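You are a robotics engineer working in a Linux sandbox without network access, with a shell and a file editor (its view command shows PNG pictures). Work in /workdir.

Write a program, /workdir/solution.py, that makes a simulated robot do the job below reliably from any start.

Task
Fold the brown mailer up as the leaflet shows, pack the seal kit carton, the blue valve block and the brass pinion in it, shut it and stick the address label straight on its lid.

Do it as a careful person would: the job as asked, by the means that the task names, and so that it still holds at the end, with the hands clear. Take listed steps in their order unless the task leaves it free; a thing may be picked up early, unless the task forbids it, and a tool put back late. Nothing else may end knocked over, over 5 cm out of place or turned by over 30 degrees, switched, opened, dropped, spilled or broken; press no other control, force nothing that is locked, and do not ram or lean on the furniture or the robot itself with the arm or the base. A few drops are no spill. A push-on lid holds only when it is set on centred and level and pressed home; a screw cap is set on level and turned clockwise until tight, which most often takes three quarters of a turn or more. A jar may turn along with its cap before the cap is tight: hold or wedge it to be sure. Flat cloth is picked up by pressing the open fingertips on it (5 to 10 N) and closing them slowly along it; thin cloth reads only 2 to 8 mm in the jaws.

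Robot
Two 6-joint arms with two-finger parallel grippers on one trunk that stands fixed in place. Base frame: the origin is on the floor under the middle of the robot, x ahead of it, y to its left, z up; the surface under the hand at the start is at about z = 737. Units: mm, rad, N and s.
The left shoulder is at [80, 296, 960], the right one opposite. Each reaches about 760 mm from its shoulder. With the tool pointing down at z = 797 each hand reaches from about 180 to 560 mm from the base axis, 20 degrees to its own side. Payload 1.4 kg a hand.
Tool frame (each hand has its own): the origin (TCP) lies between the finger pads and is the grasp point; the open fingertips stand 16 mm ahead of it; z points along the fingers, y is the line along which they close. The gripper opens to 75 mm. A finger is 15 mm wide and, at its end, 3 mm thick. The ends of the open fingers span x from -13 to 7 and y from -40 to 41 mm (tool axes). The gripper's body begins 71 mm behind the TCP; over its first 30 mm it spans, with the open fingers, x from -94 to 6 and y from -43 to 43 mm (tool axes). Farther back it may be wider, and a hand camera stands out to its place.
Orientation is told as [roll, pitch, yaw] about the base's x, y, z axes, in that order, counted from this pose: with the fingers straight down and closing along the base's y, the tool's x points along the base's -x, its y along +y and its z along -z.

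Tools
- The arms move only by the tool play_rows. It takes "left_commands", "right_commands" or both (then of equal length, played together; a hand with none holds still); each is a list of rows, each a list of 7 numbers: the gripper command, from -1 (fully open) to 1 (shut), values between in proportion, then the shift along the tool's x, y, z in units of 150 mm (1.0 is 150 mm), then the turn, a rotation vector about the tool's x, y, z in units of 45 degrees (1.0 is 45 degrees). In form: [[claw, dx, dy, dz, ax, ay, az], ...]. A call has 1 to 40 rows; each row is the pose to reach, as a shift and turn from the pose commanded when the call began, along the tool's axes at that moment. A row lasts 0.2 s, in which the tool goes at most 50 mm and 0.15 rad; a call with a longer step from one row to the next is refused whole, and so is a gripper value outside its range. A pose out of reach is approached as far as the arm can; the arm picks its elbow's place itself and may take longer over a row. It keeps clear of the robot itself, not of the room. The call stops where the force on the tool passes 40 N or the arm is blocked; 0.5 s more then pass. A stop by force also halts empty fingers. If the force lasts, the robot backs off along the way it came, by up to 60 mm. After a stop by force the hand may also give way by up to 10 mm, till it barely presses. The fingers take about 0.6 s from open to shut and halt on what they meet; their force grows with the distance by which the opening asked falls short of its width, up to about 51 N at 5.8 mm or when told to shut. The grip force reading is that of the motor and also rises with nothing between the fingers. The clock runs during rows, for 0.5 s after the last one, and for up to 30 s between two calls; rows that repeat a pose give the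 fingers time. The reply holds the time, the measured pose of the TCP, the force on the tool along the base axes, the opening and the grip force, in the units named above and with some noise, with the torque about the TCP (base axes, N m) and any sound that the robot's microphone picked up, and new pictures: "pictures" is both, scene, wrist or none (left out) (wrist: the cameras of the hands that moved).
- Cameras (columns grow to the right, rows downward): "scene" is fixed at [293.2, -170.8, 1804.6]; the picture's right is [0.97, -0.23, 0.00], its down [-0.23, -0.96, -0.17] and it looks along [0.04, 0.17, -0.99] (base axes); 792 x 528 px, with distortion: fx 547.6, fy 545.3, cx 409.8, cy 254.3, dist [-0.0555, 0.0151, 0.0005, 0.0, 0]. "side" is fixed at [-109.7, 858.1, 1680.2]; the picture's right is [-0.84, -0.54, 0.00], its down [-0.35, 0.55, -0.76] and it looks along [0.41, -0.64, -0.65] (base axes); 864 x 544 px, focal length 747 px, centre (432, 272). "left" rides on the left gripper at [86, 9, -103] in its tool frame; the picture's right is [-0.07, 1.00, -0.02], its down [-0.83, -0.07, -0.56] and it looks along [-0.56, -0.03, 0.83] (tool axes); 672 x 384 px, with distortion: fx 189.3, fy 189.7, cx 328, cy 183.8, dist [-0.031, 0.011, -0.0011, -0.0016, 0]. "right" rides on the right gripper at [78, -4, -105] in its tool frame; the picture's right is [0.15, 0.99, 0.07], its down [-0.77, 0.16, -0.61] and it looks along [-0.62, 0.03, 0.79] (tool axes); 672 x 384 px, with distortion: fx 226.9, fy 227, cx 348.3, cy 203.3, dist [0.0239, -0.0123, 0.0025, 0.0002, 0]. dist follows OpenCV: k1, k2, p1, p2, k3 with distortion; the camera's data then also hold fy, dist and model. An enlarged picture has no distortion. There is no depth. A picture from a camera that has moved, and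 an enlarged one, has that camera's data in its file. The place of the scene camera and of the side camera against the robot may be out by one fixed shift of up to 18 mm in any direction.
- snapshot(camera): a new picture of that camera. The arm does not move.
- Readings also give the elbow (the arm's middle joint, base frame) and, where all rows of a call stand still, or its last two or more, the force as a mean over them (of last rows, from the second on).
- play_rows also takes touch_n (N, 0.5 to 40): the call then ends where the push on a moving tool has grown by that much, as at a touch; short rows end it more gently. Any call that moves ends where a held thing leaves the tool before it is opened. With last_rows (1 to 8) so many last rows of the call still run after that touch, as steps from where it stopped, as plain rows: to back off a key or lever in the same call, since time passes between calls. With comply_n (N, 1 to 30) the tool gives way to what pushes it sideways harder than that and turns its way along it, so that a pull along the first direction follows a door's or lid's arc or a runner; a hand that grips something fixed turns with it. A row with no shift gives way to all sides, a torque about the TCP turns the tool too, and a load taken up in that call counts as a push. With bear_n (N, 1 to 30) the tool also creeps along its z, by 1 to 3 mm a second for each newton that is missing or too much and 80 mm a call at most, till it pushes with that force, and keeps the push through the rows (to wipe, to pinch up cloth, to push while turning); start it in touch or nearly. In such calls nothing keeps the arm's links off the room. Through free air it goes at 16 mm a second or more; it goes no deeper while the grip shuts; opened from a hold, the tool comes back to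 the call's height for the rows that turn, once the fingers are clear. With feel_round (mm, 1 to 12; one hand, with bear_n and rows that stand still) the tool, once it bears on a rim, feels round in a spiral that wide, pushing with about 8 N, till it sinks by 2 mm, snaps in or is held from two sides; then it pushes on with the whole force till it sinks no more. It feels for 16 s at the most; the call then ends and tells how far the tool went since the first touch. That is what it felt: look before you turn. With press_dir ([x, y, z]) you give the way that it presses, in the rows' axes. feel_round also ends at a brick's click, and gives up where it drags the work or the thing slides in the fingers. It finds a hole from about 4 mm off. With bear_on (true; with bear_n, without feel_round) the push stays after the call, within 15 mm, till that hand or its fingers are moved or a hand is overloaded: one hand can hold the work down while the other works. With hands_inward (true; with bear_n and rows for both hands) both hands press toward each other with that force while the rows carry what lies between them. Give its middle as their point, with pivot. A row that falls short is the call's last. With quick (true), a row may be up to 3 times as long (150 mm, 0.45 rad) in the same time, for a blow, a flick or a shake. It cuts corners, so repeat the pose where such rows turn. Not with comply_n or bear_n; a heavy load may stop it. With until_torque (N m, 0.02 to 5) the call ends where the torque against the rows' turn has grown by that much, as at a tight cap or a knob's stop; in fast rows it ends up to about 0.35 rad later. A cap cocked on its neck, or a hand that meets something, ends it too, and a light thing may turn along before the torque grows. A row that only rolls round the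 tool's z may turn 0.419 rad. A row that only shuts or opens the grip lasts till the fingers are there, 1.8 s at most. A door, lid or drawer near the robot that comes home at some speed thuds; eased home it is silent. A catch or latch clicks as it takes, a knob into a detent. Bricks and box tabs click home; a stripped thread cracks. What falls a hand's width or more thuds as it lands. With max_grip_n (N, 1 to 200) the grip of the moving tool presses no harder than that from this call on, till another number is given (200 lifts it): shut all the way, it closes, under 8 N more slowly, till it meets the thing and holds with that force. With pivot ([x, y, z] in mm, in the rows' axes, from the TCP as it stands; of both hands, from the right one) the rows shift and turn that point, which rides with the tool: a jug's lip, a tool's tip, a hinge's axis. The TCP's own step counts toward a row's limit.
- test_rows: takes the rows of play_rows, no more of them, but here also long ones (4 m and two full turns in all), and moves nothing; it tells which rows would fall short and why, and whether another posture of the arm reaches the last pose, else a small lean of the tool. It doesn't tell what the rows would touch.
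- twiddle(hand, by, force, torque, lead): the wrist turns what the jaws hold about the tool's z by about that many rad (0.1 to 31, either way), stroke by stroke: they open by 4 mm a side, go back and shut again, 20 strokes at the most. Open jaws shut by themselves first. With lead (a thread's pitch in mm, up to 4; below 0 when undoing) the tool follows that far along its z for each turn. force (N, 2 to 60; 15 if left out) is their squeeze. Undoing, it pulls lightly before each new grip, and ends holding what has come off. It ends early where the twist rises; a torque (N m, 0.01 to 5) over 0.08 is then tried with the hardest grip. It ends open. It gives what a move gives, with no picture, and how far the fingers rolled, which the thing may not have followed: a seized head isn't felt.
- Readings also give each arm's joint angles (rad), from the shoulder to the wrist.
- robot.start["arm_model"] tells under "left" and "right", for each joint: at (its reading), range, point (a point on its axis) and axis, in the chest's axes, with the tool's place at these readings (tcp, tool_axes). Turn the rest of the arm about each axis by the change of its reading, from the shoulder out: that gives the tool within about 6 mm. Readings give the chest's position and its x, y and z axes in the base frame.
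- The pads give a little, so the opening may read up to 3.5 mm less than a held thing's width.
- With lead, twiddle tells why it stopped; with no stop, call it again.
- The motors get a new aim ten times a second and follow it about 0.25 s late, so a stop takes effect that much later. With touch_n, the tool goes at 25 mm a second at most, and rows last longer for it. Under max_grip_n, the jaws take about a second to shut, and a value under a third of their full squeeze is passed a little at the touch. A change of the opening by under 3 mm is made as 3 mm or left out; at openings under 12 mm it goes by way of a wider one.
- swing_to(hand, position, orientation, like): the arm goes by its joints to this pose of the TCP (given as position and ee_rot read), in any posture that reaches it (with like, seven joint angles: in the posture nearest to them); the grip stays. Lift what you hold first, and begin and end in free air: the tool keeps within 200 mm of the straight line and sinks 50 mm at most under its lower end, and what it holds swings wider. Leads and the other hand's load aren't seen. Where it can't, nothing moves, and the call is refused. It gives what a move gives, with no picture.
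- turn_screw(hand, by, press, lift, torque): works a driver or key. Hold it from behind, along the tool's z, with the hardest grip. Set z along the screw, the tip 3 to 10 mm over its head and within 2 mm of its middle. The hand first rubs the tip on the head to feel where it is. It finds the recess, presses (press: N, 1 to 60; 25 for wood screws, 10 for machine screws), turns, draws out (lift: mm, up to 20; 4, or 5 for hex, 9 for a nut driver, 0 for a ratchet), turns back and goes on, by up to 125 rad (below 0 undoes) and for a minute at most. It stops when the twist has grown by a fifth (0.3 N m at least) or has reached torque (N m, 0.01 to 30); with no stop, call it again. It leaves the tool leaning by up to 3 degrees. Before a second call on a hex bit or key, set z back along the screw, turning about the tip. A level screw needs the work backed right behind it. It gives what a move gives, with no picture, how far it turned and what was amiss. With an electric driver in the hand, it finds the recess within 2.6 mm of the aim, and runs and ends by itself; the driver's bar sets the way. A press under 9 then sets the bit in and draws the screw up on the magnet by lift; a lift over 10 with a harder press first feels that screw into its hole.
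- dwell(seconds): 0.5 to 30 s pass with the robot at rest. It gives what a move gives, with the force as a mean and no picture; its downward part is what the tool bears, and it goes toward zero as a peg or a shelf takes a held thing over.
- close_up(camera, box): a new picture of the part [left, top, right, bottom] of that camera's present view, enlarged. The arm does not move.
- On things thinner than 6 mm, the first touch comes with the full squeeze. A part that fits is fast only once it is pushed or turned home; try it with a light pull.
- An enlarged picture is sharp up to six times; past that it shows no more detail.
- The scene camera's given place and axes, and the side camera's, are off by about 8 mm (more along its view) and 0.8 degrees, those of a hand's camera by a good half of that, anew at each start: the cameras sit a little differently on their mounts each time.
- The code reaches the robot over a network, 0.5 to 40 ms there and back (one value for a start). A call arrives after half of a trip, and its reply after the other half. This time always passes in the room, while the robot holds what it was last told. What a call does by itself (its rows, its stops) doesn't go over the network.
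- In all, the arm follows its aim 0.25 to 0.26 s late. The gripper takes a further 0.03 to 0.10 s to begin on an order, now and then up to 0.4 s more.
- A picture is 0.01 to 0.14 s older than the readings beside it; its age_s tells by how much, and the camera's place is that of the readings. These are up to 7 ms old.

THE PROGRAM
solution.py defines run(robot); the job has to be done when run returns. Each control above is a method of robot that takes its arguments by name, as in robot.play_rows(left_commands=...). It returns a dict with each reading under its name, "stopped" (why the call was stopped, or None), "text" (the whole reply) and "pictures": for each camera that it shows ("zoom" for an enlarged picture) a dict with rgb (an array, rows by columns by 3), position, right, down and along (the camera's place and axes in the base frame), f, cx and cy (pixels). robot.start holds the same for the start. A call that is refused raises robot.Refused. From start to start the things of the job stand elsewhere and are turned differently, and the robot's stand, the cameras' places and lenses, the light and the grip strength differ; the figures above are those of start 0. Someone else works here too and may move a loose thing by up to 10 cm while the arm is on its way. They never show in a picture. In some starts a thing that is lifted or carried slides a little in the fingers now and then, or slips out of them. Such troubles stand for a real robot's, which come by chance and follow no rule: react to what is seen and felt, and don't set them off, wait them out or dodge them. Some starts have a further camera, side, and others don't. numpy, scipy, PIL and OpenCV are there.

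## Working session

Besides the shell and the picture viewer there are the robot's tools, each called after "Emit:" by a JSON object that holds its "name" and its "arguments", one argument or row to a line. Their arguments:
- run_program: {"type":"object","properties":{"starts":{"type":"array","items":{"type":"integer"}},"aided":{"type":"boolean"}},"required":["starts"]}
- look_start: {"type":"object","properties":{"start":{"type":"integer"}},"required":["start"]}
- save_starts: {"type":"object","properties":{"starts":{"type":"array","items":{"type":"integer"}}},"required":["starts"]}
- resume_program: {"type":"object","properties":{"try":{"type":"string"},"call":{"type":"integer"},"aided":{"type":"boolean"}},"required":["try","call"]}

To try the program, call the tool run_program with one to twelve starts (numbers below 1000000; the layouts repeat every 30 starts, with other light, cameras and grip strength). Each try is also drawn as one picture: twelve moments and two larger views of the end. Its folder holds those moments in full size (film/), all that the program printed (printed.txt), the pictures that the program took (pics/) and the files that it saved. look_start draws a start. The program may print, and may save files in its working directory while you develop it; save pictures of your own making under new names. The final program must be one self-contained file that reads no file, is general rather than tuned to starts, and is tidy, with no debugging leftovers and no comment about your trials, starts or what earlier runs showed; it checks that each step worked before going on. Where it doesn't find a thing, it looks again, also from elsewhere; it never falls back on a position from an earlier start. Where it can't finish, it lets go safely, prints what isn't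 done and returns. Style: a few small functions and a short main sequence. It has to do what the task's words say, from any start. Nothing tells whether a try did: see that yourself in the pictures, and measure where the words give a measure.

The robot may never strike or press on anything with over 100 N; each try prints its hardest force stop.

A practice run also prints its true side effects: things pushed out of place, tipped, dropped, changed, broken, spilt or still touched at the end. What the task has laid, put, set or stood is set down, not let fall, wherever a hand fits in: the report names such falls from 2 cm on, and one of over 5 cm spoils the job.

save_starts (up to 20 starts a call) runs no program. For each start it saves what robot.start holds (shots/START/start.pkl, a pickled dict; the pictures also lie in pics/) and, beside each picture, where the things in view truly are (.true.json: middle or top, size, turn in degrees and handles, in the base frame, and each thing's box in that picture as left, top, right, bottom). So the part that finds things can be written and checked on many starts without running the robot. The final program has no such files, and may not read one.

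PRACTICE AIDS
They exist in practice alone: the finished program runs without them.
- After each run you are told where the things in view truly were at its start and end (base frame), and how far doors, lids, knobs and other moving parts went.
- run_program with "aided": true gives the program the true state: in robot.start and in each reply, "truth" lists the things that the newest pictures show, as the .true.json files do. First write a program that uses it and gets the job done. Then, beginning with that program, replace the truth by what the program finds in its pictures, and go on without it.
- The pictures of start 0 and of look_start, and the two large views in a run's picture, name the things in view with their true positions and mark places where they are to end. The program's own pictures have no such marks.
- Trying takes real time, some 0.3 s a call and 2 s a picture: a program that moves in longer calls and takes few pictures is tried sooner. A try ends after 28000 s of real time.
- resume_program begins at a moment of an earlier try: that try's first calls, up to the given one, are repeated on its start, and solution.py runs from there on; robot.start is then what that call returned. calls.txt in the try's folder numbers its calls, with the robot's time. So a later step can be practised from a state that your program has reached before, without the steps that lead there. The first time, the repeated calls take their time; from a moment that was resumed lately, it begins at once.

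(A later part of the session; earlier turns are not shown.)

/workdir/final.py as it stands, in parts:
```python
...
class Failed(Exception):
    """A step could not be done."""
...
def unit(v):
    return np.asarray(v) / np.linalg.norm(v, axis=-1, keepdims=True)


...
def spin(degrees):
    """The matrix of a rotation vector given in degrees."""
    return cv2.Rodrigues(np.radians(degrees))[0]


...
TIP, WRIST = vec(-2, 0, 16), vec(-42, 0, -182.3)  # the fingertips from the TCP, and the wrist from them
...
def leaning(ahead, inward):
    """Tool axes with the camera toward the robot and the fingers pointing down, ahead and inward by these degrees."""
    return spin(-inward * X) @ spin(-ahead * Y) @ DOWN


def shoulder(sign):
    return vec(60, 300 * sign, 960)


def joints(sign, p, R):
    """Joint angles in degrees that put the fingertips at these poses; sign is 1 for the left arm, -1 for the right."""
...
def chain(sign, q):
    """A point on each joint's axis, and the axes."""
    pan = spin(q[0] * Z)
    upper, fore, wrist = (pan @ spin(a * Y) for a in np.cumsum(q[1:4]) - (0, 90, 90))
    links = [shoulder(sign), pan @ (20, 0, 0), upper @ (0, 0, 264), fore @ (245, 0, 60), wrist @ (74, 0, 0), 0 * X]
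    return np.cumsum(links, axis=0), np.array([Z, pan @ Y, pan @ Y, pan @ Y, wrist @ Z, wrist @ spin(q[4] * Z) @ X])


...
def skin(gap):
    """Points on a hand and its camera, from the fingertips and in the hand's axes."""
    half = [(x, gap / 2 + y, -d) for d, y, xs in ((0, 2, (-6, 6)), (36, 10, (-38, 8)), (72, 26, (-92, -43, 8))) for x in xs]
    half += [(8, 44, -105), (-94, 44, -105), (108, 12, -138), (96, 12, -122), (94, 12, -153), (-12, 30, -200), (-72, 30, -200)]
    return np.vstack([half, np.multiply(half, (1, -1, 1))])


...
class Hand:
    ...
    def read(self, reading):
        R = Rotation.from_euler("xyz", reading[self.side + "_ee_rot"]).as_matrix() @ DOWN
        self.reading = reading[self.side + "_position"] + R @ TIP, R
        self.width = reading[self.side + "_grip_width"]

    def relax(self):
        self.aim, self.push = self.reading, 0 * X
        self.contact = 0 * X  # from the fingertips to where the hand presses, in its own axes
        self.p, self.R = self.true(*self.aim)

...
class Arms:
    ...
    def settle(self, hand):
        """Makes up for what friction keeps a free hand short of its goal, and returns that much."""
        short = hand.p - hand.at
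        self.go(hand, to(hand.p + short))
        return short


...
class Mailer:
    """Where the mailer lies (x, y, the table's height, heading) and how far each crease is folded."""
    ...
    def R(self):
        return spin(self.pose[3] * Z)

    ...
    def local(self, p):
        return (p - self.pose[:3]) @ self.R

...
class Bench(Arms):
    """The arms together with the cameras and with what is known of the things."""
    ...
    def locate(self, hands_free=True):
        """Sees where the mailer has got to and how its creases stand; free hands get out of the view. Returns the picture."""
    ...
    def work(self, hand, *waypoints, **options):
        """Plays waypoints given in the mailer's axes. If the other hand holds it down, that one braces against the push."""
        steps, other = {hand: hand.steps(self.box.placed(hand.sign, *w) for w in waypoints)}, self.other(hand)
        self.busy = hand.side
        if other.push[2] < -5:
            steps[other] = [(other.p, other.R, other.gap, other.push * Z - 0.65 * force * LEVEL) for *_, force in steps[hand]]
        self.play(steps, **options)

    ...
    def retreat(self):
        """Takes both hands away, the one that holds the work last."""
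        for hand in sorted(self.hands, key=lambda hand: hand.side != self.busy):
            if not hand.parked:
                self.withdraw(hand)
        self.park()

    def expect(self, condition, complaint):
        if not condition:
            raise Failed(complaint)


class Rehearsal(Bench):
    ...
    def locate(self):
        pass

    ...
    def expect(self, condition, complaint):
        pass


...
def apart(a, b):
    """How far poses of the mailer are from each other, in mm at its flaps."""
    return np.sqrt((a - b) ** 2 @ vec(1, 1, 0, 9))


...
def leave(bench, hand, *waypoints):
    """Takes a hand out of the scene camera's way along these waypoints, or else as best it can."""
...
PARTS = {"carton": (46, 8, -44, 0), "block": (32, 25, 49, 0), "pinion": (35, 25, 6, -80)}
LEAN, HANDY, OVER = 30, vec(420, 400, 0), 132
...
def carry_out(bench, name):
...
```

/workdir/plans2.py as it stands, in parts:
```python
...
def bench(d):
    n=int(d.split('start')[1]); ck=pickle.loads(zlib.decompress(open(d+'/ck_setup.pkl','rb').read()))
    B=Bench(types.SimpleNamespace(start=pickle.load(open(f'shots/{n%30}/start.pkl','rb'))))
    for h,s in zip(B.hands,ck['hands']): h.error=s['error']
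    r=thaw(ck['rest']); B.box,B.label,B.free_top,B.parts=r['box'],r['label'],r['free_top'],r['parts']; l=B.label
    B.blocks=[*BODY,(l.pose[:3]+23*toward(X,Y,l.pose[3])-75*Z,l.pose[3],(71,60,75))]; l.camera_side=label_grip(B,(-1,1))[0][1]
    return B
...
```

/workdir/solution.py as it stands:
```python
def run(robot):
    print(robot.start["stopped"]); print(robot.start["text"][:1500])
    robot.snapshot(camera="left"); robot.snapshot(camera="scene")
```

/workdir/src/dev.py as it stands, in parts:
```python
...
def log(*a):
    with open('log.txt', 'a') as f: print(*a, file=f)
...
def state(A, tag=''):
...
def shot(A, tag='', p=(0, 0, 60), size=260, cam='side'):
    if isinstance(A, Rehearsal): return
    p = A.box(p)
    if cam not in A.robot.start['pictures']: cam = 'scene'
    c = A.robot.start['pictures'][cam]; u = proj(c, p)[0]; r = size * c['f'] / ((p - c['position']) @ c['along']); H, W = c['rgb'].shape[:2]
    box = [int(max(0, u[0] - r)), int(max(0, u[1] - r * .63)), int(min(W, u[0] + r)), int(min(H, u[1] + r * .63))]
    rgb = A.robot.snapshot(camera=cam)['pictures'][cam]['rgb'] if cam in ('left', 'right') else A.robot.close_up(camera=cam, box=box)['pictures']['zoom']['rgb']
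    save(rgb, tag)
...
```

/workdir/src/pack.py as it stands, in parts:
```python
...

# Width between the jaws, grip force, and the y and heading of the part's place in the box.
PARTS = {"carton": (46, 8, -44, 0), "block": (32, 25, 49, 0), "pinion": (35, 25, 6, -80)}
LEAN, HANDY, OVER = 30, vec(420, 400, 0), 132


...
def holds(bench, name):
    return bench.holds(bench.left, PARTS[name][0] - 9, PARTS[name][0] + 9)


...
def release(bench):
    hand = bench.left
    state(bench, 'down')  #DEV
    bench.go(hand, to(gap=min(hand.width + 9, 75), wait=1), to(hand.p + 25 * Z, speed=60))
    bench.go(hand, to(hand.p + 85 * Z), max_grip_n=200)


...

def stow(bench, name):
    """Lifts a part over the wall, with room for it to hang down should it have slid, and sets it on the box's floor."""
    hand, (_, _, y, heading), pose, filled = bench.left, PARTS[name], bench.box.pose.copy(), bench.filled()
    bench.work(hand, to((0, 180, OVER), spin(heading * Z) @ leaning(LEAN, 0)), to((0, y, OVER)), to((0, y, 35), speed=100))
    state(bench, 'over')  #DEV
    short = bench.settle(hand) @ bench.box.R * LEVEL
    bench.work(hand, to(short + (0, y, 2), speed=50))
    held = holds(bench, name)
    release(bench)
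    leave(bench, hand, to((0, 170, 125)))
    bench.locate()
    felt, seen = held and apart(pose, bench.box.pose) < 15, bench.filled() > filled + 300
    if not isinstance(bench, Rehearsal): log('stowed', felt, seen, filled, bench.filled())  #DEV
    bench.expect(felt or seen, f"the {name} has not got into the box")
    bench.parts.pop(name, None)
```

View /workdir/pics/m.png

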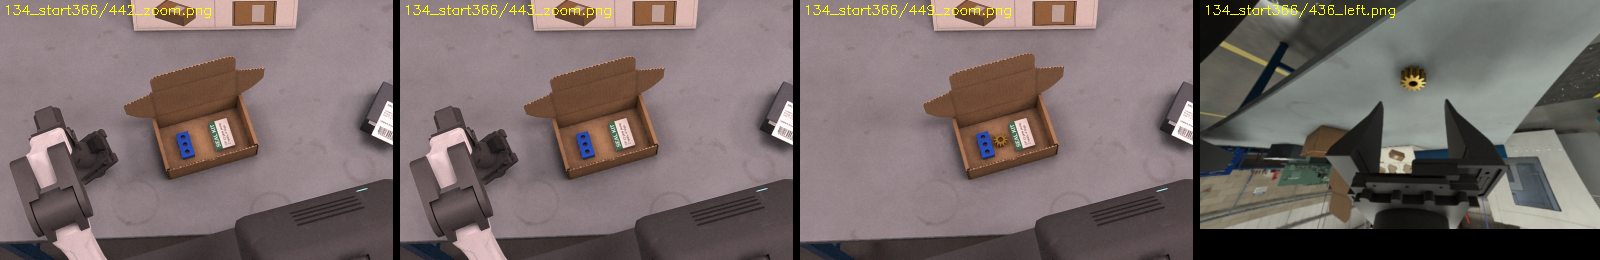

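```bash
cd /workdir && cat mk; cat src/dev.py | cut -c1-220 | head -120
```

```text
#!/usr/bin/env python3
# mk exp.py [stop=STAGE] [from=RUN:STAGE]
import zlib,sys,os,base64,pickle
os.chdir('/workdir'); o=dict(a.split('=') for a in sys.argv[1:] if '=' in a); fs=[a for a in sys.argv[1:] if '=' not in a]
s=''.join(open(f).read() for f in [f'src/{n}.py' for n in 'kin motion model vision bench find fold pack shut label main dev'.split() if os.path.exists(f'src/{n}.py')]+fs)
res=None
if 'from' in o:
    run,st=o['from'].split(':'); b=open(f'runs/{run}/ck_{st}.pkl','rb').read(); res=(o.get('as',st),base64.b64encode(b).decode()); print('resume',run,'call',pickle.loads(zlib.decompress(b))['call'])
s+=f'\nRESUME={res!r}\nSTOP={o.get("stop")!r}\n'
open('solution.py','w').write(s); compile(s,'solution.py','exec'); os.system('date')


import time, json, pickle, base64, zlib
np.set_printoptions(precision=1, suppress=True, linewidth=200)
RETRUE = True; TRUTH = {}; LAST = {}; CAMS = {}; NPIC = [0]; CALLS = [0]; REPLY = [None]; SOUNDS = []
def log(*a):
    with open('log.txt', 'a') as f: print(*a, file=f)
def short(n): return ''.join(w[0] for w in n.replace('brown mailer ', '').split()).upper()
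class Spy:
    def __init__(s, robot):
        s.robot, s.start, s.Refused = robot, robot.start, robot.Refused; s.see(robot.start)
    def see(s, r):
        TRUTH.update({t['name']: t for t in r.get('truth', [])})
        if 't' in r: REPLY[0] = r
        SOUNDS.extend(l for l in r.get('text', '').split('\n') if 'sound' in l.lower() or 'click' in l or 'thud' in l)
        return r
    def __getattr__(s, n):
        def call(**k):
            r = getattr(s.robot, n)(**k); CALLS[0] += 1
            return s.see(r)
        return call
def true_box():
    m = TRUTH['brown mailer']
    return Mailer(m['centre'][0], m['centre'][1], m['centre'][2] - 1.5, m['yaw'] + 90)
def state(A, tag=''):
    if isinstance(A, Rehearsal): return
    m = TRUTH.get('brown mailer', {})
    loc = A.box.local if A.box else (lambda p: p)
    f = lambda v: ','.join(f'{x:.0f}' for x in v)
    items = {h.side[0]: f"({f(loc(h.at))} e {f(loc(h.p)-loc(h.at))} w{h.width:.0f} F{','.join(f'{x:.1f}' for x in (h.force@A.box.R if A.box else h.force))} N{np.linalg.norm(REPLY[0][h.side+'_ft_force']):.0f})" for h in A
    for h in A.hands:
        if np.abs(h.at - LAST.get(h.side, 0)).max() < 1.5 and np.abs(h.p - LAST.get(h.side + 'p', 0)).max() < .1: del items[h.side[0]]
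        else: LAST[h.side] = h.at; LAST[h.side + 'p'] = h.p
    if m:
        now = np.r_[m['centre'], m['yaw'] + 90, m['tilt']]
        if np.abs(now - LAST.get('m', 0)).max() > 1.5: items['box'] = f(now); LAST['m'] = now
    for k in 'carton', 'block', 'pinion', 'label':
        if NAMES[k] in TRUTH:
            t = TRUTH[NAMES[k]]; now = np.r_[t['centre'], t['yaw'], t['tilt']]
            if np.abs(now - LAST.setdefault('@' + k, now)).max() > 1.5: p, h = gauge(now[:3], now[3]); items[k] = f(np.r_[loc(p), h - A.box.pose[3], now[4]]); LAST['@' + k] = now
    items.update({short(n): round(t['now']) for n, t in sorted(TRUTH.items()) if 'now' in t and abs(t['now'] - LAST.get(short(n), 0)) > 1.5})
    log(f"[{tag}] {REPLY[0].get('t'):.0f}", ' '.join(f'{k}={v}' for k, v in items.items()), *SOUNDS); SOUNDS.clear()
    LAST.update(items)
def proj(c, P):
    d = np.atleast_2d(P) - c['position']; z = d @ c['along']
    return np.c_[c['cx'] + c['f'] * (d @ c['right']) / z, c['cy'] + c['f'] * (d @ c['down']) / z]
def shot(A, tag='', p=(0, 0, 60), size=260, cam='side'):
    if isinstance(A, Rehearsal): return
    p = A.box(p)
    if cam not in A.robot.start['pictures']: cam = 'scene'
    c = A.robot.start['pictures'][cam]; u = proj(c, p)[0]; r = size * c['f'] / ((p - c['position']) @ c['along']); H, W = c['rgb'].shape[:2]
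    box = [int(max(0, u[0] - r)), int(max(0, u[1] - r * .63)), int(min(W, u[0] + r)), int(min(H, u[1] + r * .63))]
    rgb = A.robot.snapshot(camera=cam)['pictures'][cam]['rgb'] if cam in ('left', 'right') else A.robot.close_up(camera=cam, box=box)['pictures']['zoom']['rgb']
    save(rgb, tag)
def save(rgb, tag=''):
    im = np.ascontiguousarray(rgb[:, :, ::-1]); NPIC[0] += 1
    cv2.putText(im, tag, (5, 50), 0, 0.9, (0, 0, 255), 2)
    cv2.imwrite(f's{NPIC[0]:02d}.jpg', im)
def overlay(view, thing, tag=''):
    im = view.data['rgb'].copy()
    for c, _ in thing.faces():
        P = np.vstack([np.linspace(a, b, 12) for a, b in zip(c, np.roll(c, -1, 0))])
        cv2.polylines(im, [(view.pixels(P) * 16).astype(np.int32)], True, (255, 0, 0), 1, cv2.LINE_AA, 4)
    save(im, tag)
def freeze(o):
    if isinstance(o, (Mailer, Label, Need)): return ('@' + type(o).__name__, freeze(o.__dict__))
    if callable(o): return ('#', o.func.__name__, o.keywords) if isinstance(o, partial) else ('#', o.__name__, {})
    return {k: freeze(v) for k, v in o.items()} if isinstance(o, dict) else o
def thaw(o):
    if isinstance(o, tuple) and isinstance(o[0], str) and o[0][0] == '@':
        n = object.__new__(globals()[o[0][1:]]); n.__dict__.update(thaw(o[1])); return n
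    if isinstance(o, tuple) and isinstance(o[0], str) and o[0] == '#': return partial(globals()[o[1]], **o[2])
    return {k: thaw(v) for k, v in o.items()} if isinstance(o, dict) else o
NAMES = dict(mailer='brown mailer', label='address label', carton='seal kit carton', block='blue valve block', pinion='brass pinion')
GAUGE = []; NK = [0]
def gauge(p, h=0):
    if not GAUGE: return np.array(p, float), h
    T, E = Mailer(*GAUGE[0]), Mailer(*GAUGE[1]); return E(T.local(np.array(p))), h + E.pose[3] - T.pose[3]
def keep(A, *views):
    NK[0] += 1
    if 'DRY' not in globals(): pickle.dump(dict(views=[(v.data, v.hand and v.hand.side, v.reading) for v in views], err={h.side: h.error for h in A.hands}, se=A.scene_error, box=freeze(A.box), truth=TRUTH, gauge=GAUGE, p
def spotted(A, name, score, place, heading, n):
    t = TRUTH.get(NAMES[name]); e = ''
    if t: p, h = gauge(t['centre'], t['yaw']); e = f"err {(place - p)[:2]} {(heading - h + 90) % 360 - 180 if name in ('label', 'mailer') else (heading - h + 90) % 180 - 90:.0f}"
    log(f'  {name} {score:.2f} n{n} {place[:2].round()} {heading:.0f} {e}')
def located(A, view, count, box):
    e = ''
    if TRUTH: T = true_box(); e = f"err {(box.pose - np.append(*gauge(T.pose[:3], T.pose[3])))[[0, 1, 3]]}"
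    log(f'  loc k{NK[0]} {count:.2f} {box.pose[[0, 1, 3]].round()} {e}', *(f'{short(k)}={v[0]:.0f}' for k, v in box.fold.items() if v % 90))
    if count < .7: overlay(view, box, f'k{NK[0]}')
def calibrated(A, count, n):
    if TRUTH: GAUGE[:] = true_box().pose, A.box.pose.copy()
    log('  cal', count, n, A.box.pose, TRUTH and GAUGE[1] - GAUGE[0], A.scene_error, *(h.error[:6] for h in A.hands))
def planned(A):
    out, last = [], None
    for n in A.plan.values():
        at = '(%.0f,%.0f,%.0f)' % tuple(n.place[[0, 1, 3]]); out += [at] * (at != last) + [n.note]; last = at
    log('plan', *out)
def verdict(A):
    if not TRUTH: return
    T = true_box(); L = TRUTH['address label']
    log('VERDICT label', T.local(np.array(L['centre'])), (L['yaw'] + 90 - T.pose[3] + 90) % 180 - 90, L['tilt'], 'lid', T.local(np.array(TRUTH.get('brown mailer lid', L)['centre'])), *(f"{short(n)}={t['now']:.0f}" for n,
def checkpoint(A, name):
    cams = {k: dict(c, rgb=c['rgb'].shape) for k, c in A.robot.start['pictures'].items()}
    rest = freeze({k: v for k, v in A.__dict__.items() if k not in ('robot', 'hands', 'left', 'right', 'heard')})
    open(f'ck_{name}.pkl', 'wb').write(zlib.compress(pickle.dumps(dict(call=CALLS[0], hands=[h.__dict__ for h in A.hands], rest=rest, cams=cams, truth=TRUTH, gauge=GAUGE))))
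    log(f'== {name} call {CALLS[0]}')
def run(robot):
    import traceback
    robot = Spy(robot); A = Bench(robot); names = [n for n, _ in STAGES]; first = 0
    if RESUME:
        d = pickle.loads(zlib.decompress(base64.b64decode(RESUME[1]))); first = names.index(RESUME[0]); CALLS[0] = d['call']
        for h, s in zip(A.hands, d['hands']): h.__dict__.update(s)
        A.__dict__.update(thaw(d['rest'])); TRUTH.update(d['truth']); GAUGE[:] = d['gauge']
        robot.start = dict(robot.start, pictures={k: dict(c, rgb=np.zeros(c['rgb'], np.uint8)) for k, c in d['cams'].items()})
    try:
        for name, step in STAGES[first:]:
            checkpoint(A, name)
            if name == STOP: break
            step(A); state(A, name + ' done')
```

```bash
cd /workdir && sed -n '120,160p' src/dev.py | cut -c1-260
```

```text
            step(A); state(A, name + ' done')
    except Exception as e:
        failure(A, 'EXC', e)
def failure(A, kind, e):
    import traceback
    log(kind, repr(e)[:130], *[f'{f.name}:{f.lineno}' for f in traceback.extract_tb(e.__traceback__) if f.name not in ('run', 'persist', 'work', 'go', 'move', 'play', 'note', 'expect', '<lambda>')]); state(A, 'exc')
    log(*[l for l in REPLY[0]['text'].split('\n') if 'reach' in l]); shot(A, kind)
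STAGES = [('survey', lambda A: persist(A, survey)), ('setup', make_plan), ('layout', lambda A: persist(A, lay_out))] + [(k, lambda A, n=n: persist(A, partial(carry_out, name=n))) for k, n in zip('front bend earL earR bearR bearL rollL rollR carton block pinion
def wrench(A, h, about):
    q = joints(h.sign, *h.reading); P, W = chain(h.sign, q)
    w = np.linalg.solve(np.c_[np.cross(W, h.reading[0] - P), W], (joints(h.sign, *h.aim) - q) * STIFFNESS)
    return w[:3] @ A.box.R, (w[3:] + np.cross(h.at - A.box(about), w[:3])) @ A.box.R
def tipshot(A, h, tag='', r=70):
    c = A.robot.snapshot(camera=h.side)['pictures'][h.side]; u = proj(c, h.reading[0])[0]
    save(A.robot.close_up(camera=h.side, box=[int(u[0] - r), int(u[1] - r * .6), int(u[0] + r), int(u[1] + r * .6)])['pictures']['zoom']['rgb'], tag)
```

```bash
cd /workdir && grep -o "carton block pinion [a-z ]*" src/dev.py; cat > exp/why.py <<'E'
def once(A):
    try: carry_out(A, 'pack the pinion')
    except Failed as e:
        log('TEXT', REPLY[0]['stopped'], REPLY[0]['text']); shot(A, 'scene', cam='scene'); shot(A, 'left', cam='left'); raise
STAGES = STAGES[:[k for k, _ in STAGES].index('pinion')] + [('pinion', once)]
E
./mk exp/why.py
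```

```text
carton block pinion shut label rub
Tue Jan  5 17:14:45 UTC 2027
```

```bash
cd /workdir && ls -d runs/13[4-9]_* | tail -5 && tail -n 9 solution.py | cut -c1-200
```

```text
runs/134_start378
runs/134_start379
runs/134_start381
runs/134_start382
runs/135_start375
    save(A.robot.close_up(camera=h.side, box=[int(u[0] - r), int(u[1] - r * .6), int(u[0] + r), int(u[1] + r * .6)])['pictures']['zoom']['rgb'], tag)
def once(A):
    try: carry_out(A, 'pack the pinion')
    except Failed as e:
        log('TEXT', REPLY[0]['stopped'], REPLY[0]['text']); shot(A, 'scene', cam='scene'); shot(A, 'left', cam='left'); raise
STAGES = STAGES[:[k for k, _ in STAGES].index('pinion')] + [('pinion', once)]

RESUME=None
STOP=None
```

Emit:
{"name": "run_program", "arguments": {
  "starts": [366,375,378],
  "aided": true
}}

```text
start 366: the program ran to its end; ended at 677 s after 421 calls; force stops 0; side effects: none; picture: runs/136_start366/film.png
truly, at the start (base frame, mm): brown mailer middle [317.0, 80.0, 739.0], turned -114.0 degrees; seal kit carton middle [450.0, 458.0, 746.0], turned 51.0 degrees; brown mailer inside top [321.0, 78.0, 741.0], turned -114.0 degrees; blue valve block middle [573.0, 240.0, 746.0], turned 172.0 degrees; brass pinion middle [368.0, 377.0, 746.0], turned -91.0 degrees; address label middle [246.0, -403.0, 813.0], turned -108.0 degrees; brown mailer right outer wall middle [258.0, -52.0, 739.0], turned to -0.0 degrees (shut 90.0, open 0.0); brown mailer left wall top middle [393.0, 248.0, 739.0], turned to 0.0 degrees (shut 90.0, open 0.0); brown mailer left outer wall middle [377.0, 212.0, 739.0], turned to 0.0 degrees (shut 90.0, open 0.0); brown mailer left front ear middle [280.0, 245.0, 739.0], turned to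 -0.0 degrees (shut 90.0, open 0.0); brown mailer left inner wall middle [409.0, 284.0, 739.0], turned to 0.0 degrees (shut 90.0, open 0.0); brown mailer right wall top middle [241.0, -89.0, 739.0], turned to 0.0 degrees (shut 90.0, open 0.0); brown mailer right front ear middle [169.0, -1.0, 739.0], turned to -0.0 degrees (shut 90.0, open 0.0); brown mailer right back ear middle [354.0, -85.0, 739.0], turned to 0.0 degrees (shut 90.0, open 0.0); brown mailer right inner wall middle [225.0, -124.0, 739.0], turned to 0.0 degrees (shut 90.0, open 0.0); brown mailer front wall middle [224.0, 122.0, 739.0], turned to 0.0 degrees (shut 90.0, open 0.0)
truly, at the end (base frame, mm): brown mailer middle [421.0, 14.0, 739.0], turned -89.0 degrees; seal kit carton middle [426.0, -28.0, 749.0], turned 2.0 degrees; brown mailer inside top [425.0, 14.0, 741.0], turned -89.0 degrees; blue valve block middle [422.0, 65.0, 749.0], turned -179.0 degrees; brass pinion middle [414.0, 28.0, 749.0], turned -131.0 degrees; address label middle [283.0, -396.0, 813.0], turned -124.0 degrees; brown mailer left lid wing middle [484.0, 138.0, 878.0], turned to 12.8 degrees (shut 90.0, open 0.0); brown mailer left wall top middle [420.0, 119.0, 813.0], turned to 80.3 degrees (shut 90.0, open 0.0); brown mailer left front ear middle [383.0, 118.0, 775.0], turned to 89.6 degrees (shut 90.0, open 0.0); brown mailer left outer wall middle [420.0, 122.0, 776.0], turned to 89.7 degrees (shut 90.0, open 0.0); brown mailer left inner wall middle [420.0, 115.0, 777.0], turned to 99.1 degrees (shut 90.0, open 0.0); brown mailer left back ear middle [457.0, 119.0, 775.0], turned to 89.6 degrees (shut 90.0, open 0.0); brown mailer lid middle [492.0, 15.0, 877.0], turned to -1.5 degrees (shut 90.0, open 0.0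); brown mailer front wall middle [355.0, 12.0, 776.0], turned to 89.2 degrees (shut 90.0, open 0.0); brown mailer tuck flap middle [496.0, 15.0, 975.0], turned to -0.6 degrees (shut 90.0, open 0.0); brown mailer back wall middle [488.0, 15.0, 776.0], turned to 89.2 degrees (shut 90.0, open 0.0)
truly, parts that move: brown mailer right outer wall turns from 90 (shut) to 0 (open) degrees: -0 at the start, -5.7 to 90.3 on the way, 89.7 at the end; brown mailer left wall top turns from 90 (shut) to 0 (open) degrees: 0 at the start, -1.7 to 89.4 on the way, 80.3 at the end; brown mailer left outer wall turns from 90 (shut) to 0 (open) degrees: 0 at the start, -7.1 to 90.3 on the way, 89.7 at the end; brown mailer left front ear turns from 90 (shut) to 0 (open) degrees: -0 at the start, -40.2 to 157.5 on the way, 89.6 at the end; brown mailer left inner wall turns from 90 (shut) to 0 (open) degrees: 0 at the start, -1.2 to 105.7 on the way, 99.1 at the end; brown mailer right wall top turns from 90 (shut) to 0 (open) degrees: 0 at the start, -1.1 to 99.8 on the way, 80.6 at the end; brown mailer right front ear turns from 90 (shut) to 0 (open) degrees: -0 at the start, -40.2 to 156.2 on the way, 89.6 at the end; brown mailer right back ear turns from 90 (shut) to 0 (open) degrees: 0 at the start, 0 to 155 on the way, 89.6 at the end

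start 375: the program ran to its end; ended at 630 s after 391 calls; force stops 0; side effects: none; picture: runs/136_start375/film.png
truly, at the start (base frame, mm): brown mailer middle [370.0, 93.0, 742.0], turned -89.0 degrees; seal kit carton middle [642.0, 348.0, 748.0], turned 19.0 degrees; brown mailer inside top [374.0, 93.0, 743.0], turned -89.0 degrees; blue valve block middle [472.0, 306.0, 749.0], turned 133.0 degrees; brass pinion middle [410.0, 445.0, 748.0], turned -44.0 degrees; address label middle [349.0, -419.0, 815.0], turned -71.0 degrees; brown mailer right front ear middle [272.0, -45.0, 742.0], turned to -0.0 degrees (shut 90.0, open 0.0); brown mailer left inner wall middle [364.0, 317.0, 742.0], turned to 0.0 degrees (shut 90.0, open 0.0); brown mailer left wall top middle [365.0, 277.0, 742.0], turned to 0.0 degrees (shut 90.0, open 0.0); brown mailer left outer wall middle [366.0, 238.0, 742.0], turned to 0.0 degrees (shut 90.0, open 0.0); brown mailer right outer wall middle [374.0, -52.0, 742.0], turned to -0.0 degrees (shut 90.0, open 0.0); brown mailer front wall middle [267.0, 90.0, 742.0], turned to 0.0 degrees (shut 90.0, open 0.0); brown mailer left back ear middle [468.0, 230.0, 742.0], turned to 0.0 degrees (shut 90.0, open 0.0); brown mailer right wall top middle [375.0, -92.0, 742.0], turned to 0.0 degrees (shut 90.0, open 0.0); brown mailer left front ear middle [265.0, 225.0, 742.0], turned to -0.0 degrees (shut 90.0, open 0.0); brown mailer right inner wall middle [376.0, -131.0, 742.0], turned to 0.0 degrees (shut 90.0, open 0.0)
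truly, at the end (base frame, mm): brown mailer middle [445.0, 22.0, 742.0], turned -86.0 degrees; seal kit carton middle [449.0, -22.0, 751.0], turned 5.0 degrees; brown mailer inside top [449.0, 22.0, 743.0], turned -86.0 degrees; blue valve block middle [440.0, 70.0, 752.0], turned -176.0 degrees; brass pinion middle [438.0, 33.0, 751.0], turned -60.0 degrees; address label middle [349.0, -419.0, 815.0], turned -71.0 degrees; brown mailer left lid wing middle [504.0, 151.0, 880.0], turned to 1.8 degrees (shut 90.0, open 0.0); brown mailer left wall top middle [437.0, 127.0, 815.0], turned to 79.3 degrees (shut 90.0, open 0.0); brown mailer left front ear middle [400.0, 124.0, 777.0], turned to 89.6 degrees (shut 90.0, open 0.0); brown mailer left outer wall middle [437.0, 130.0, 778.0], turned to 89.7 degrees (shut 90.0, open 0.0); brown mailer left inner wall middle [437.0, 123.0, 780.0], turned to 100.1 degrees (shut 90.0, open 0.0); brown mailer left back ear middle [474.0, 129.0, 777.0], turned to 89.6 degrees (shut 90.0, open 0.0); brown mailer lid middle [515.0, 27.0, 880.0], turned to -1.5 degrees (shut 90.0, open 0.0); brown mailer front wall middle [378.0, 17.0, 778.0], turned to 89.3 degrees (shut 90.0, open 0.0); brown mailer tuck flap middle [519.0, 27.0, 977.0], turned to -0.5 degrees (shut 90.0, open 0.0); brown mailer back wall middle [512.0, 27.0, 778.0], turned to 89.3 degrees (shut 90.0, open 0.0)
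truly, parts that move: brown mailer right front ear turns from 90 (shut) to 0 (open) degrees: -0 at the start, -39.8 to 155.7 on the way, 89.6 at the end; brown mailer left inner wall turns from 90 (shut) to 0 (open) degrees: 0 at the start, -0.9 to 106.3 on the way, 100.1 at the end; brown mailer left wall top turns from 90 (shut) to 0 (open) degrees: 0 at the start, -1.3 to 90.9 on the way, 79.3 at the end; brown mailer left outer wall turns from 90 (shut) to 0 (open) degrees: 0 at the start, -6 to 90.3 on the way, 89.7 at the end; brown mailer right outer wall turns from 90 (shut) to 0 (open) degrees: -0 at the start, -6.6 to 90.3 on the way, 89.7 at the end; brown mailer front wall turns from 90 (shut) to 0 (open) degrees: 0 at the start, 0 to 149.8 on the way, 89.3 at the end; brown mailer left back ear turns from 90 (shut) to 0 (open) degrees: 0 at the start, 0 to 155.1 on the way, 89.6 at the end; brown mailer right wall top turns from 90 (shut) to 0 (open) degrees: 0 at the start, -1.4 to 99.7 on the way, 80.8 at the end

start 378: the program ran to its end; ended at 668 s after 421 calls; force stops 0; side effects: none; picture: runs/136_start378/film.png
truly, at the start (base frame, mm): brown mailer middle [471.0, -160.0, 739.0], turned -14.0 degrees; seal kit carton middle [484.0, 259.0, 746.0], turned 49.0 degrees; brown mailer inside top [472.0, -156.0, 741.0], turned -14.0 degrees; blue valve block middle [345.0, 196.0, 746.0], turned -17.0 degrees; brass pinion middle [588.0, 262.0, 746.0], turned -21.0 degrees; address label middle [443.0, -501.0, 813.0], turned -132.0 degrees; brown mailer left lid wing middle [399.0, 69.0, 739.0], turned to 0.0 degrees (shut 90.0, open 0.0); label feeder middle [469.0, -524.0, 775.0], turned -132.0 degrees; brown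 mailer left back ear middle [364.0, -29.0, 739.0], turned to 0.0 degrees (shut 90.0, open 0.0); brown mailer lid middle [520.0, 39.0, 739.0], turned to 0.0 degrees (shut 90.0, open 0.0); brown mailer left wall top middle [292.0, -116.0, 739.0], turned to 0.0 degrees (shut 90.0, open 0.0); brown mailer left inner wall middle [254.0, -106.0, 739.0], turned to 0.0 degrees (shut 90.0, open 0.0); brown mailer tuck flap middle [543.0, 134.0, 739.0], turned to -0.0 degrees (shut 90.0, open 0.0); brown mailer left outer wall middle [331.0, -125.0, 739.0], turned to -0.0 degrees (shut 90.0, open 0.0); brown mailer back wall middle [496.0, -59.0, 739.0], turned to -0.0 degrees (shut 90.0, open 0.0); brown mailer front wall middle [447.0, -259.0, 739.0], turned to 0.0 degrees (shut 90.0, open 0.0)
truly, at the end (base frame, mm): brown mailer middle [399.0, -2.0, 739.0], turned -93.0 degrees; seal kit carton middle [395.0, -45.0, 749.0], turned -4.0 degrees; brown mailer inside top [403.0, -3.0, 741.0], turned -93.0 degrees; blue valve block middle [401.0, 47.0, 749.0], turned -3.0 degrees; brass pinion middle [397.0, 11.0, 749.0], turned -106.0 degrees; address label middle [443.0, -501.0, 813.0], turned -132.0 degrees; brown mailer left lid wing middle [476.0, 118.0, 878.0], turned to 0.1 degrees (shut 90.0, open 0.0); brown mailer left wall top middle [404.0, 103.0, 813.0], turned to 83.6 degrees (shut 90.0, open 0.0); brown mailer left front ear middle [368.0, 104.0, 775.0], turned to 89.6 degrees (shut 90.0, open 0.0); brown mailer left outer wall middle [405.0, 106.0, 776.0], turned to 89.7 degrees (shut 90.0, open 0.0); brown mailer left inner wall middle [404.0, 99.0, 777.0], turned to 95.8 degrees (shut 90.0, open 0.0); brown mailer left back ear middle [441.0, 101.0,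 775.0], turned to 89.6 degrees (shut 90.0, open 0.0); brown mailer lid middle [469.0, -6.0, 877.0], turned to -1.5 degrees (shut 90.0, open 0.0); brown mailer front wall middle [332.0, 1.0, 776.0], turned to 89.3 degrees (shut 90.0, open 0.0); brown mailer tuck flap middle [474.0, -6.0, 975.0], turned to -0.6 degrees (shut 90.0, open 0.0); brown mailer back wall middle [466.0, -6.0, 776.0], turned to 89.2 degrees (shut 90.0, open 0.0)
truly, parts that move: brown mailer left lid wing turns from 90 (shut) to 0 (open) degrees: 0 at the start, 0 to 0.1 on the way, 0.1 at the end; brown mailer left back ear turns from 90 (shut) to 0 (open) degrees: 0 at the start, 0 to 155.7 on the way, 89.6 at the end; brown mailer lid turns from 90 (shut) to 0 (open) degrees: 0 at the start, -4.1 to 0.4 on the way, -1.5 at the end; brown mailer left wall top turns from 90 (shut) to 0 (open) degrees: 0 at the start, -1.1 to 98.5 on the way, 83.6 at the end; brown mailer left inner wall turns from 90 (shut) to 0 (open) degrees: 0 at the start, -0.6 to 103.5 on the way, 95.8 at the end; brown mailer tuck flap turns from 90 (shut) to 0 (open) degrees: -0 at the start, -0.6 to -0 on the way, -0.6 at the end; brown mailer left outer wall turns from 90 (shut) to 0 (open) degrees: -0 at the start, -5.3 to 90.3 on the way, 89.7 at the end; brown mailer back wall turns from 90 (shut) to 0 (open) degrees: -0 at the start, -0 to 89.6 on the way, 89.2 at the end
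```

```bash
cd /workdir && for s in 366 375 378; do echo "=== $s"; sed -n '/== pinion/,$p' runs/136_start$s/log.txt | cut -c1-260 | head -50; tail -n 14 runs/136_start$s/calls.txt | tr '\n' ';'; echo; done
```

```text
=== 366
== pinion call 400
  loc k36 0.88 [428.   8.   1.] err [0.8 1.  0.4] F=88 B=91 L=-1
  pinion 0.65 n-1 [374. 416.] -6 err [-0.8  1.7] -81
[grip] 659 l=(-48,406,3 e -0,0,-2 w33 F0.5,-0.2,-1.4 N2)
  loc k38 0.88 [428.   8.   1.] err [0.8 1.1 0.4] F=88 B=91 L=-1
[over] 667 l=(8,2,38 e -8,4,-3 w33 F-0.6,0.7,0.2 N2) pinion=8,5,44,-132,2 L=-4
[down] 669 l=(-7,12,6 e -2,-2,-4 w33 F0.9,-1.0,-2.6 N5) pinion=-7,13,12,-132,0 L=-2
  loc k39 0.89 [428.   8.   1.] err [0.9 1.1 0.4] F=88 B=91 L=-3
stowed True True 5678 6701
  loc k40 0.89 [428.   8.   1.] err [0.9 1.1 0.4] F=88 B=91 L=-3
  stray 50
[pinion done] 677 l=(-38,229,160 e -2,1,0 w42 F-0.7,0.6,1.1 N3)
408 660.3 s play_rows;409 662.8 s play_rows;410 662.8 s close_up;411 663.0 s close_up;412 666.8 s play_rows;413 667.5 s play_rows;414 668.7 s play_rows;415 671.5 s play_rows;416 672.6 s play_rows;417 676.8 s play_rows;418 676.8 s close_up;419 677.0 s close_up;420 677.1 s close_up;421 677.1 s close_up;
=== 375
== pinion call 370
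  loc k36 0.97 [440.  23.   5.] err [ 0.1 -0.9  0.1] F=88 B=91 L=-0
  pinion 0.68 n-1 [406. 448.] 4 err [3.1 0.7] 48
[grip] 613 l=(-1,423,3 e -0,1,-2 w34 F0.3,-0.3,-1.0 N1)
  loc k38 0.97 [440.  23.   5.] err [ 0.1 -0.8  0.1] F=88 B=91 L=-0
[over] 620 l=(5,2,39 e -5,4,-4 w34 F-0.3,0.3,-0.5 N5) pinion=3,7,44,-64,1 L=-3
[down] 622 l=(-6,9,5 e 1,0,-3 w34 F0.9,-1.2,-1.9 N1) pinion=-7,12,10,-64,1
  loc k39 0.97 [440.  23.   5.] err [ 0.1 -0.9  0.1] F=88 B=91 L=-3
stowed True True 5096 6088
  loc k40 0.98 [440.  23.   5.] err [ 0.1 -0.9  0.1] F=88 B=91 L=-3
  stray 0
[pinion done] 630 l=(-38,228,160 e -2,2,0 w43 F-0.8,0.5,1.2 N2)
378 614.2 s play_rows;379 616.1 s play_rows;380 616.1 s close_up;381 616.3 s close_up;382 620.1 s play_rows;383 620.8 s play_rows;384 621.9 s play_rows;385 624.8 s play_rows;386 626.0 s play_rows;387 630.1 s play_rows;388 630.1 s close_up;389 630.3 s close_up;390 630.3 s close_up;391 630.4 s close_up;
=== 378
== pinion call 400
  loc k38 0.96 [399.  -0.  -3.] err [ 1.   0.3 -0.2] F=88 B=90 L=-0
  pinion 0.73 n-1 [591. 265.] 44 err [5.3 0.4] 65
[grip] 648 l=(179,273,5 e -2,-1,-4 w32 F0.9,-0.2,-1.5 N3)
  loc k40 0.95 [399.  -0.  -3.] err [ 1.   0.5 -0.1] F=88 B=90 L=-0
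[over] 658 l=(3,4,35 e -3,2,-0 w32 F-0.8,1.0,1.0 N1) pinion=4,8,42,-103,1 L=-4
[down] 660 l=(-3,8,5 e 0,0,-3 w32 F0.3,-0.9,-1.7 N2) pinion=-4,12,12,-103,0
  loc k41 0.94 [399.  -0.  -3.] err [ 1.   0.3 -0.1] F=88 B=90 L=-2
stowed True True 5440 6329
  loc k42 0.95 [399.  -0.  -3.] err [ 1.   0.3 -0.1] F=88 B=90 L=-2
  stray 0
[pinion done] 668 l=(-39,227,160 e -1,3,0 w41 F-0.6,0.6,0.9 N4) L=-2
408 649.2 s play_rows;409 653.6 s play_rows;410 653.7 s close_up;411 653.9 s close_up;412 657.6 s play_rows;413 658.4 s play_rows;414 659.7 s play_rows;415 662.5 s play_rows;416 663.6 s play_rows;417 667.8 s play_rows;418 667.8 s close_up;419 667.9 s close_up;420 668.0 s close_up;421 668.0 s close_up;
```

```bash
cd /workdir && for f in $(ls runs/1[0-2][0-9]_*/log.txt | tail -n 60); do sed -n '/== pinion/,/== shut/p' $f | grep -E "^\[down" | tail -n 1 | grep -o -E " L=-?[0-9]+|^\[down" | tr -d '\n'; echo -n " "; done; echo; for f in runs/136_*/log.txt; do sed -n '/== carton/,/== pinion/p' $f | grep -E "^\[(over|down)" | cut -c1-150; done
cat > /tmp/r.py <<'E'
import sys; sys.path.insert(0,'/workdir')
from final import *
np.set_printoptions(precision=0,suppress=True,linewidth=200)
for name,hs in (('carton',[0]),('block',[0]),('pinion',[-80,-70,-60,-90])):
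  _,_,y,_=PARTS[name]
  for h in hs:
    for pose in [(407,31,739,0),(445,24,742,4),(398,-4,739,-3),(437,-20,750,15)]:
        b=Mailer(*pose); R=b.R@spin(h*Z)@leaning(LEAN,0); p=b(0,y,85)
        pts=b.local(p+skin(35)@R.T); wrist=p+R@WRIST
        motor = wrist + 77 * unit(np.cross(R[..., 2], np.cross(Z, wrist - shoulder(1))))
        ch=b.local(chain(1,joints(1,p,R))[0])
        print(name,h,pose,'skin',pts[pts[:,0].argmax()],'wrist',b.local(wrist),'motor',b.local(motor),'j4',ch[3])
E
python3 /tmp/r.py
```

```text
[down L=-4  [down L=-3 [down L=-2 [down L=-3 [down L=-2 [down L=-4    [down L=-2 [down L=-4 [down L=-2 [down L=-2 [down L=-4 [down L=-2 [down L=-2 [down L=-2 [down L=-2 [down L=-2 [down [down L=-2                         [down L=-3 [down L=-3 [down L=-3 [down L=-2 [down L=-3 [down L=-4 [down L=-4 [down [down L=-2 [down [down [down L=-4   
[over] 617 l=(0,-46,38 e -0,2,-3 w46 F1.1,-0.2,-1.2 N1) carton=4,-44,42,1,1
[down] 620 l=(0,-44,6 e -1,2,-4 w46 F1.0,0.0,-1.6 N2) carton=3,-43,12,1,0
[over] 642 l=(-2,50,35 e 2,-1,0 w30 F0.5,0.2,-0.2 N2) block=-1,51,40,-180,1
[down] 644 l=(0,49,5 e 2,-1,-3 w30 F1.4,0.1,-2.4 N3) block=1,50,12,-180,0
[over] 572 l=(0,-44,38 e -0,0,-3 w42 F0.7,-0.0,-1.1 N8) carton=1,-42,42,1,1
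[down] 574 l=(-0,-45,6 e -0,2,-4 w42 F1.0,-0.1,-1.4 N1) carton=1,-43,10,1,0
[over] 596 l=(-1,51,34 e 1,-2,1 w32 F0.4,0.0,0.0 N2) block=-4,51,40,-180,1
[down] 598 l=(1,47,5 e 0,-0,-3 w32 F1.4,-0.3,-2.2 N7) block=-2,49,12,-180,0
[over] 607 l=(-1,-44,38 e 1,-0,-3 w44 F0.6,-0.2,-1.3 N2) carton=-5,-42,44,-1,0
[down] 609 l=(1,-45,5 e -0,1,-3 w44 F0.8,-0.4,-1.6 N1) carton=-4,-44,12,-1,0
[over] 631 l=(-1,51,35 e 1,-2,0 w31 F0.5,-0.4,-0.5 N1) block=-4,51,42,0,1
[down] 633 l=(0,47,5 e 0,0,-3 w31 F1.2,-0.4,-2.2 N4) block=-3,48,12,0,0
carton 0 (407, 31, 739, 0) skin [ 44.  -0. 193.] wrist [-55. -44. 264.] motor [ -6. -96. 292.] j4 [-73. -24. 333.]
carton 0 (445, 24, 742, 4) skin [ 44. -88. 193.] wrist [-55. -44. 264.] motor [ -7. -98. 292.] j4 [-73. -24. 333.]
carton 0 (398, -4, 739, -3) skin [ 44.  -1. 193.] wrist [-55. -44. 264.] motor [ -7. -97. 292.] j4 [-73. -24. 333.]
carton 0 (437, -20, 750, 15) skin [ 44.  -0. 193.] wrist [-55. -44. 264.] motor [ -21. -111.  283.] j4 [-63. -27. 336.]
block 0 (407, 31, 739, 0) skin [ 44.  92. 193.] wrist [-55.  49. 264.] motor [  1.   7. 296.] j4 [-80.  68. 331.]
block 0 (445, 24, 742, 4) skin [ 44.   5. 193.] wrist [-55.  49. 264.] motor [ -0.   5. 295.] j4 [-78.  68. 331.]
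block 0 (398, -4, 739, -3) skin [ 44.  92. 193.] wrist [-55.  49. 264.] motor [  0.   5. 296.] j4 [-79.  68. 331.]
block 0 (437, -20, 750, 15) skin [ 44.  92. 193.] wrist [-55.  49. 264.] motor [-15. -13. 287.] j4 [-66.  67. 335.]
pinion -80 (407, 31, 739, 0) skin [ 50. -29. 193.] wrist [-10.  60. 264.] motor [ 52.  22. 292.] j4 [-32.  74. 333.]
pinion -80 (445, 24, 742, 4) skin [ 50. -29. 193.] wrist [-10.  60. 264.] motor [ 49.  20. 293.] j4 [-32.  76. 333.]
pinion -80 (398, -4, 739, -3) skin [ 50. -29. 193.] wrist [-10.  60. 264.] motor [ 50.  21. 292.] j4 [-32.  75. 333.]
pinion -80 (437, -20, 750, 15) skin [ 50. -29. 193.] wrist [-10.  60. 264.] motor [ 33.   6. 299.] j4 [-30.  86. 330.]
pinion -70 (407, 31, 739, 0) skin [ 56. -20. 193.] wrist [-19.  57. 264.] motor [ 40.  20. 296.] j4 [-45.  74. 331.]
pinion -70 (445, 24, 742, 4) skin [ 56. -20. 193.] wrist [-19.  57. 264.] motor [ 38.  17. 297.] j4 [-45.  76. 331.]
pinion -70 (398, -4, 739, -3) skin [ 56. -20. 193.] wrist [-19.  57. 264.] motor [ 39.  18. 297.] j4 [-45.  75. 331.]
pinion -70 (437, -20, 750, 15) skin [ 56. -20. 193.] wrist [-19.  57. 264.] motor [ 22.   4. 301.] j4 [-40.  86. 329.]
pinion -60 (407, 31, 739, 0) skin [ 60. -10. 193.] wrist [-27.  53. 264.] motor [ 29.  15. 299.] j4 [-56.  72. 330.]
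pinion -60 (445, 24, 742, 4) skin [ 60. -10. 193.] wrist [-27.  53. 264.] motor [ 27.  13. 300.] j4 [-55.  74. 329.]
pinion -60 (398, -4, 739, -3) skin [ 60. -10. 193.] wrist [-27.  53. 264.] motor [ 28.  14. 300.] j4 [-55.  73. 329.]
pinion -60 (437, -20, 750, 15) skin [ 60. -10. 193.] wrist [-27.  53. 264.] motor [ 12.  -1. 302.] j4 [-49.  83. 328.]
pinion -90 (407, 31, 739, 0) skin [ 44.  65. 172.] wrist [  0.  61. 264.] motor [ 63.  23. 286.] j4 [-18.  72. 335.]
pinion -90 (445, 24, 742, 4) skin [ 44. -23. 223.] wrist [  0.  61. 264.] motor [ 61.  20. 287.] j4 [-19.  73. 334.]
pinion -90 (398, -4, 739, -3) skin [ 44. -23. 223.] wrist [ -0.  61. 264.] motor [ 62.  21. 287.] j4 [-18.  73. 335.]
pinion -90 (437, -20, 750, 15) skin [ 44.  65. 172.] wrist [ -0.  61. 264.] motor [ 44.   6. 295.] j4 [-19.  84. 331.]
```

```bash
cd /workdir && python3 - <<'E'
s=open('src/pack.py').read()
s=s.replace('''# Width between the jaws, grip force, and the y and heading of the part's place in the box.
PARTS = {"carton": (46, 8, -44, 0), "block": (32, 25, 49, 0), "pinion": (35, 25, 6, -80)}
LEAN, HANDY, OVER = 30, vec(420, 400, 0), 132
''','''# Width between the jaws, grip force, the y and heading of the part's place in the box, and how high it is carried there.
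# The long parts get room to hang down, should they slide; with the pinion, the wrist must not rise over the lid's edge.
PARTS = {"carton": (46, 8, -44, 0, 132), "block": (32, 25, 49, 0, 132), "pinion": (35, 25, 6, -80, 100)}
LEAN, HANDY = 30, vec(420, 400, 0)
''')
i=s.index('def stow(')
s=s[:i]+'''def lift_in(bench, name):
    """Lifts a part over the wall and sets it on the box's floor. Tells whether the fingers had it till then."""
    hand, (*_, y, heading, high) = bench.left, PARTS[name]
    bench.work(hand, to((0, 180, high), spin(heading * Z) @ leaning(LEAN, 0)), to((0, y, high)), to((0, y, 35), speed=100))
    state(bench, 'over')  #DEV
    short = bench.settle(hand) @ bench.box.R * LEVEL
    bench.work(hand, to(short + (0, y, 2), speed=50))
    held = holds(bench, name)
    release(bench)
    leave(bench, hand, to((0, 170, 125)))
    return held


def stow(bench, name):
    """Puts a part in the box, where it must be felt or seen to arrive."""
    pose, filled, held = bench.box.pose.copy(), bench.filled(), False
    try:
        held = lift_in(bench, name)
    except Failed:
        bench.retreat()
    bench.locate()
    felt, seen = held and apart(pose, bench.box.pose) < 15, bench.filled() > filled + 300
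    if not isinstance(bench, Rehearsal): log('stowed', felt, seen, filled, bench.filled())  #DEV
    bench.expect(felt or seen, f"the {name} has not got into the box")
    bench.parts.pop(name, None)
'''
open('src/pack.py','w').write(s)
E
grep -n "PARTS\[" src/*.py | cut -c1-170; grep -n OVER src/*.py
cat > exp/cut.py <<'E'
def cut(self, hand):
    raise Failed('cut short')
def again(A):
    for h in A.hands: h.read(A.robot.start); h.relax()
    A.left.gap = 0; Bench.settle = cut
    A.locate(hands_free=False); state(A, 'start'); stow(A, 'block'); del A.plan['pack the block']
STAGES = [('block', again), ('pinion', dict(STAGES)['pinion'])]
E
./mk exp/cut.py from=129_start356:block | cut -c1-100
```

```text
src/pack.py:22:    grips = [R for R in grips if not crowded(bench, name, place + np.outer((-1, 1), R[:, 1]) * (PARTS[name][0] / 2 + 16))]
src/pack.py:30:    return [to(box(30, 330, 30)), to(box(0, 250, 30), box.R @ spin(PARTS[name][3] * Z) @ leaning(LEAN, 0))]
src/pack.py:43:    return bench.holds(bench.left, PARTS[name][0] - 9, PARTS[name][0] + 9)
src/pack.py:49:    hand, (place, heading), (width, force, *_) = bench.left, bench.parts[name], PARTS[name]
src/pack.py:188:    hand, (*_, y, heading, high) = bench.left, PARTS[name]
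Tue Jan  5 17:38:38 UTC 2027
resume 129_start356 call 457
```

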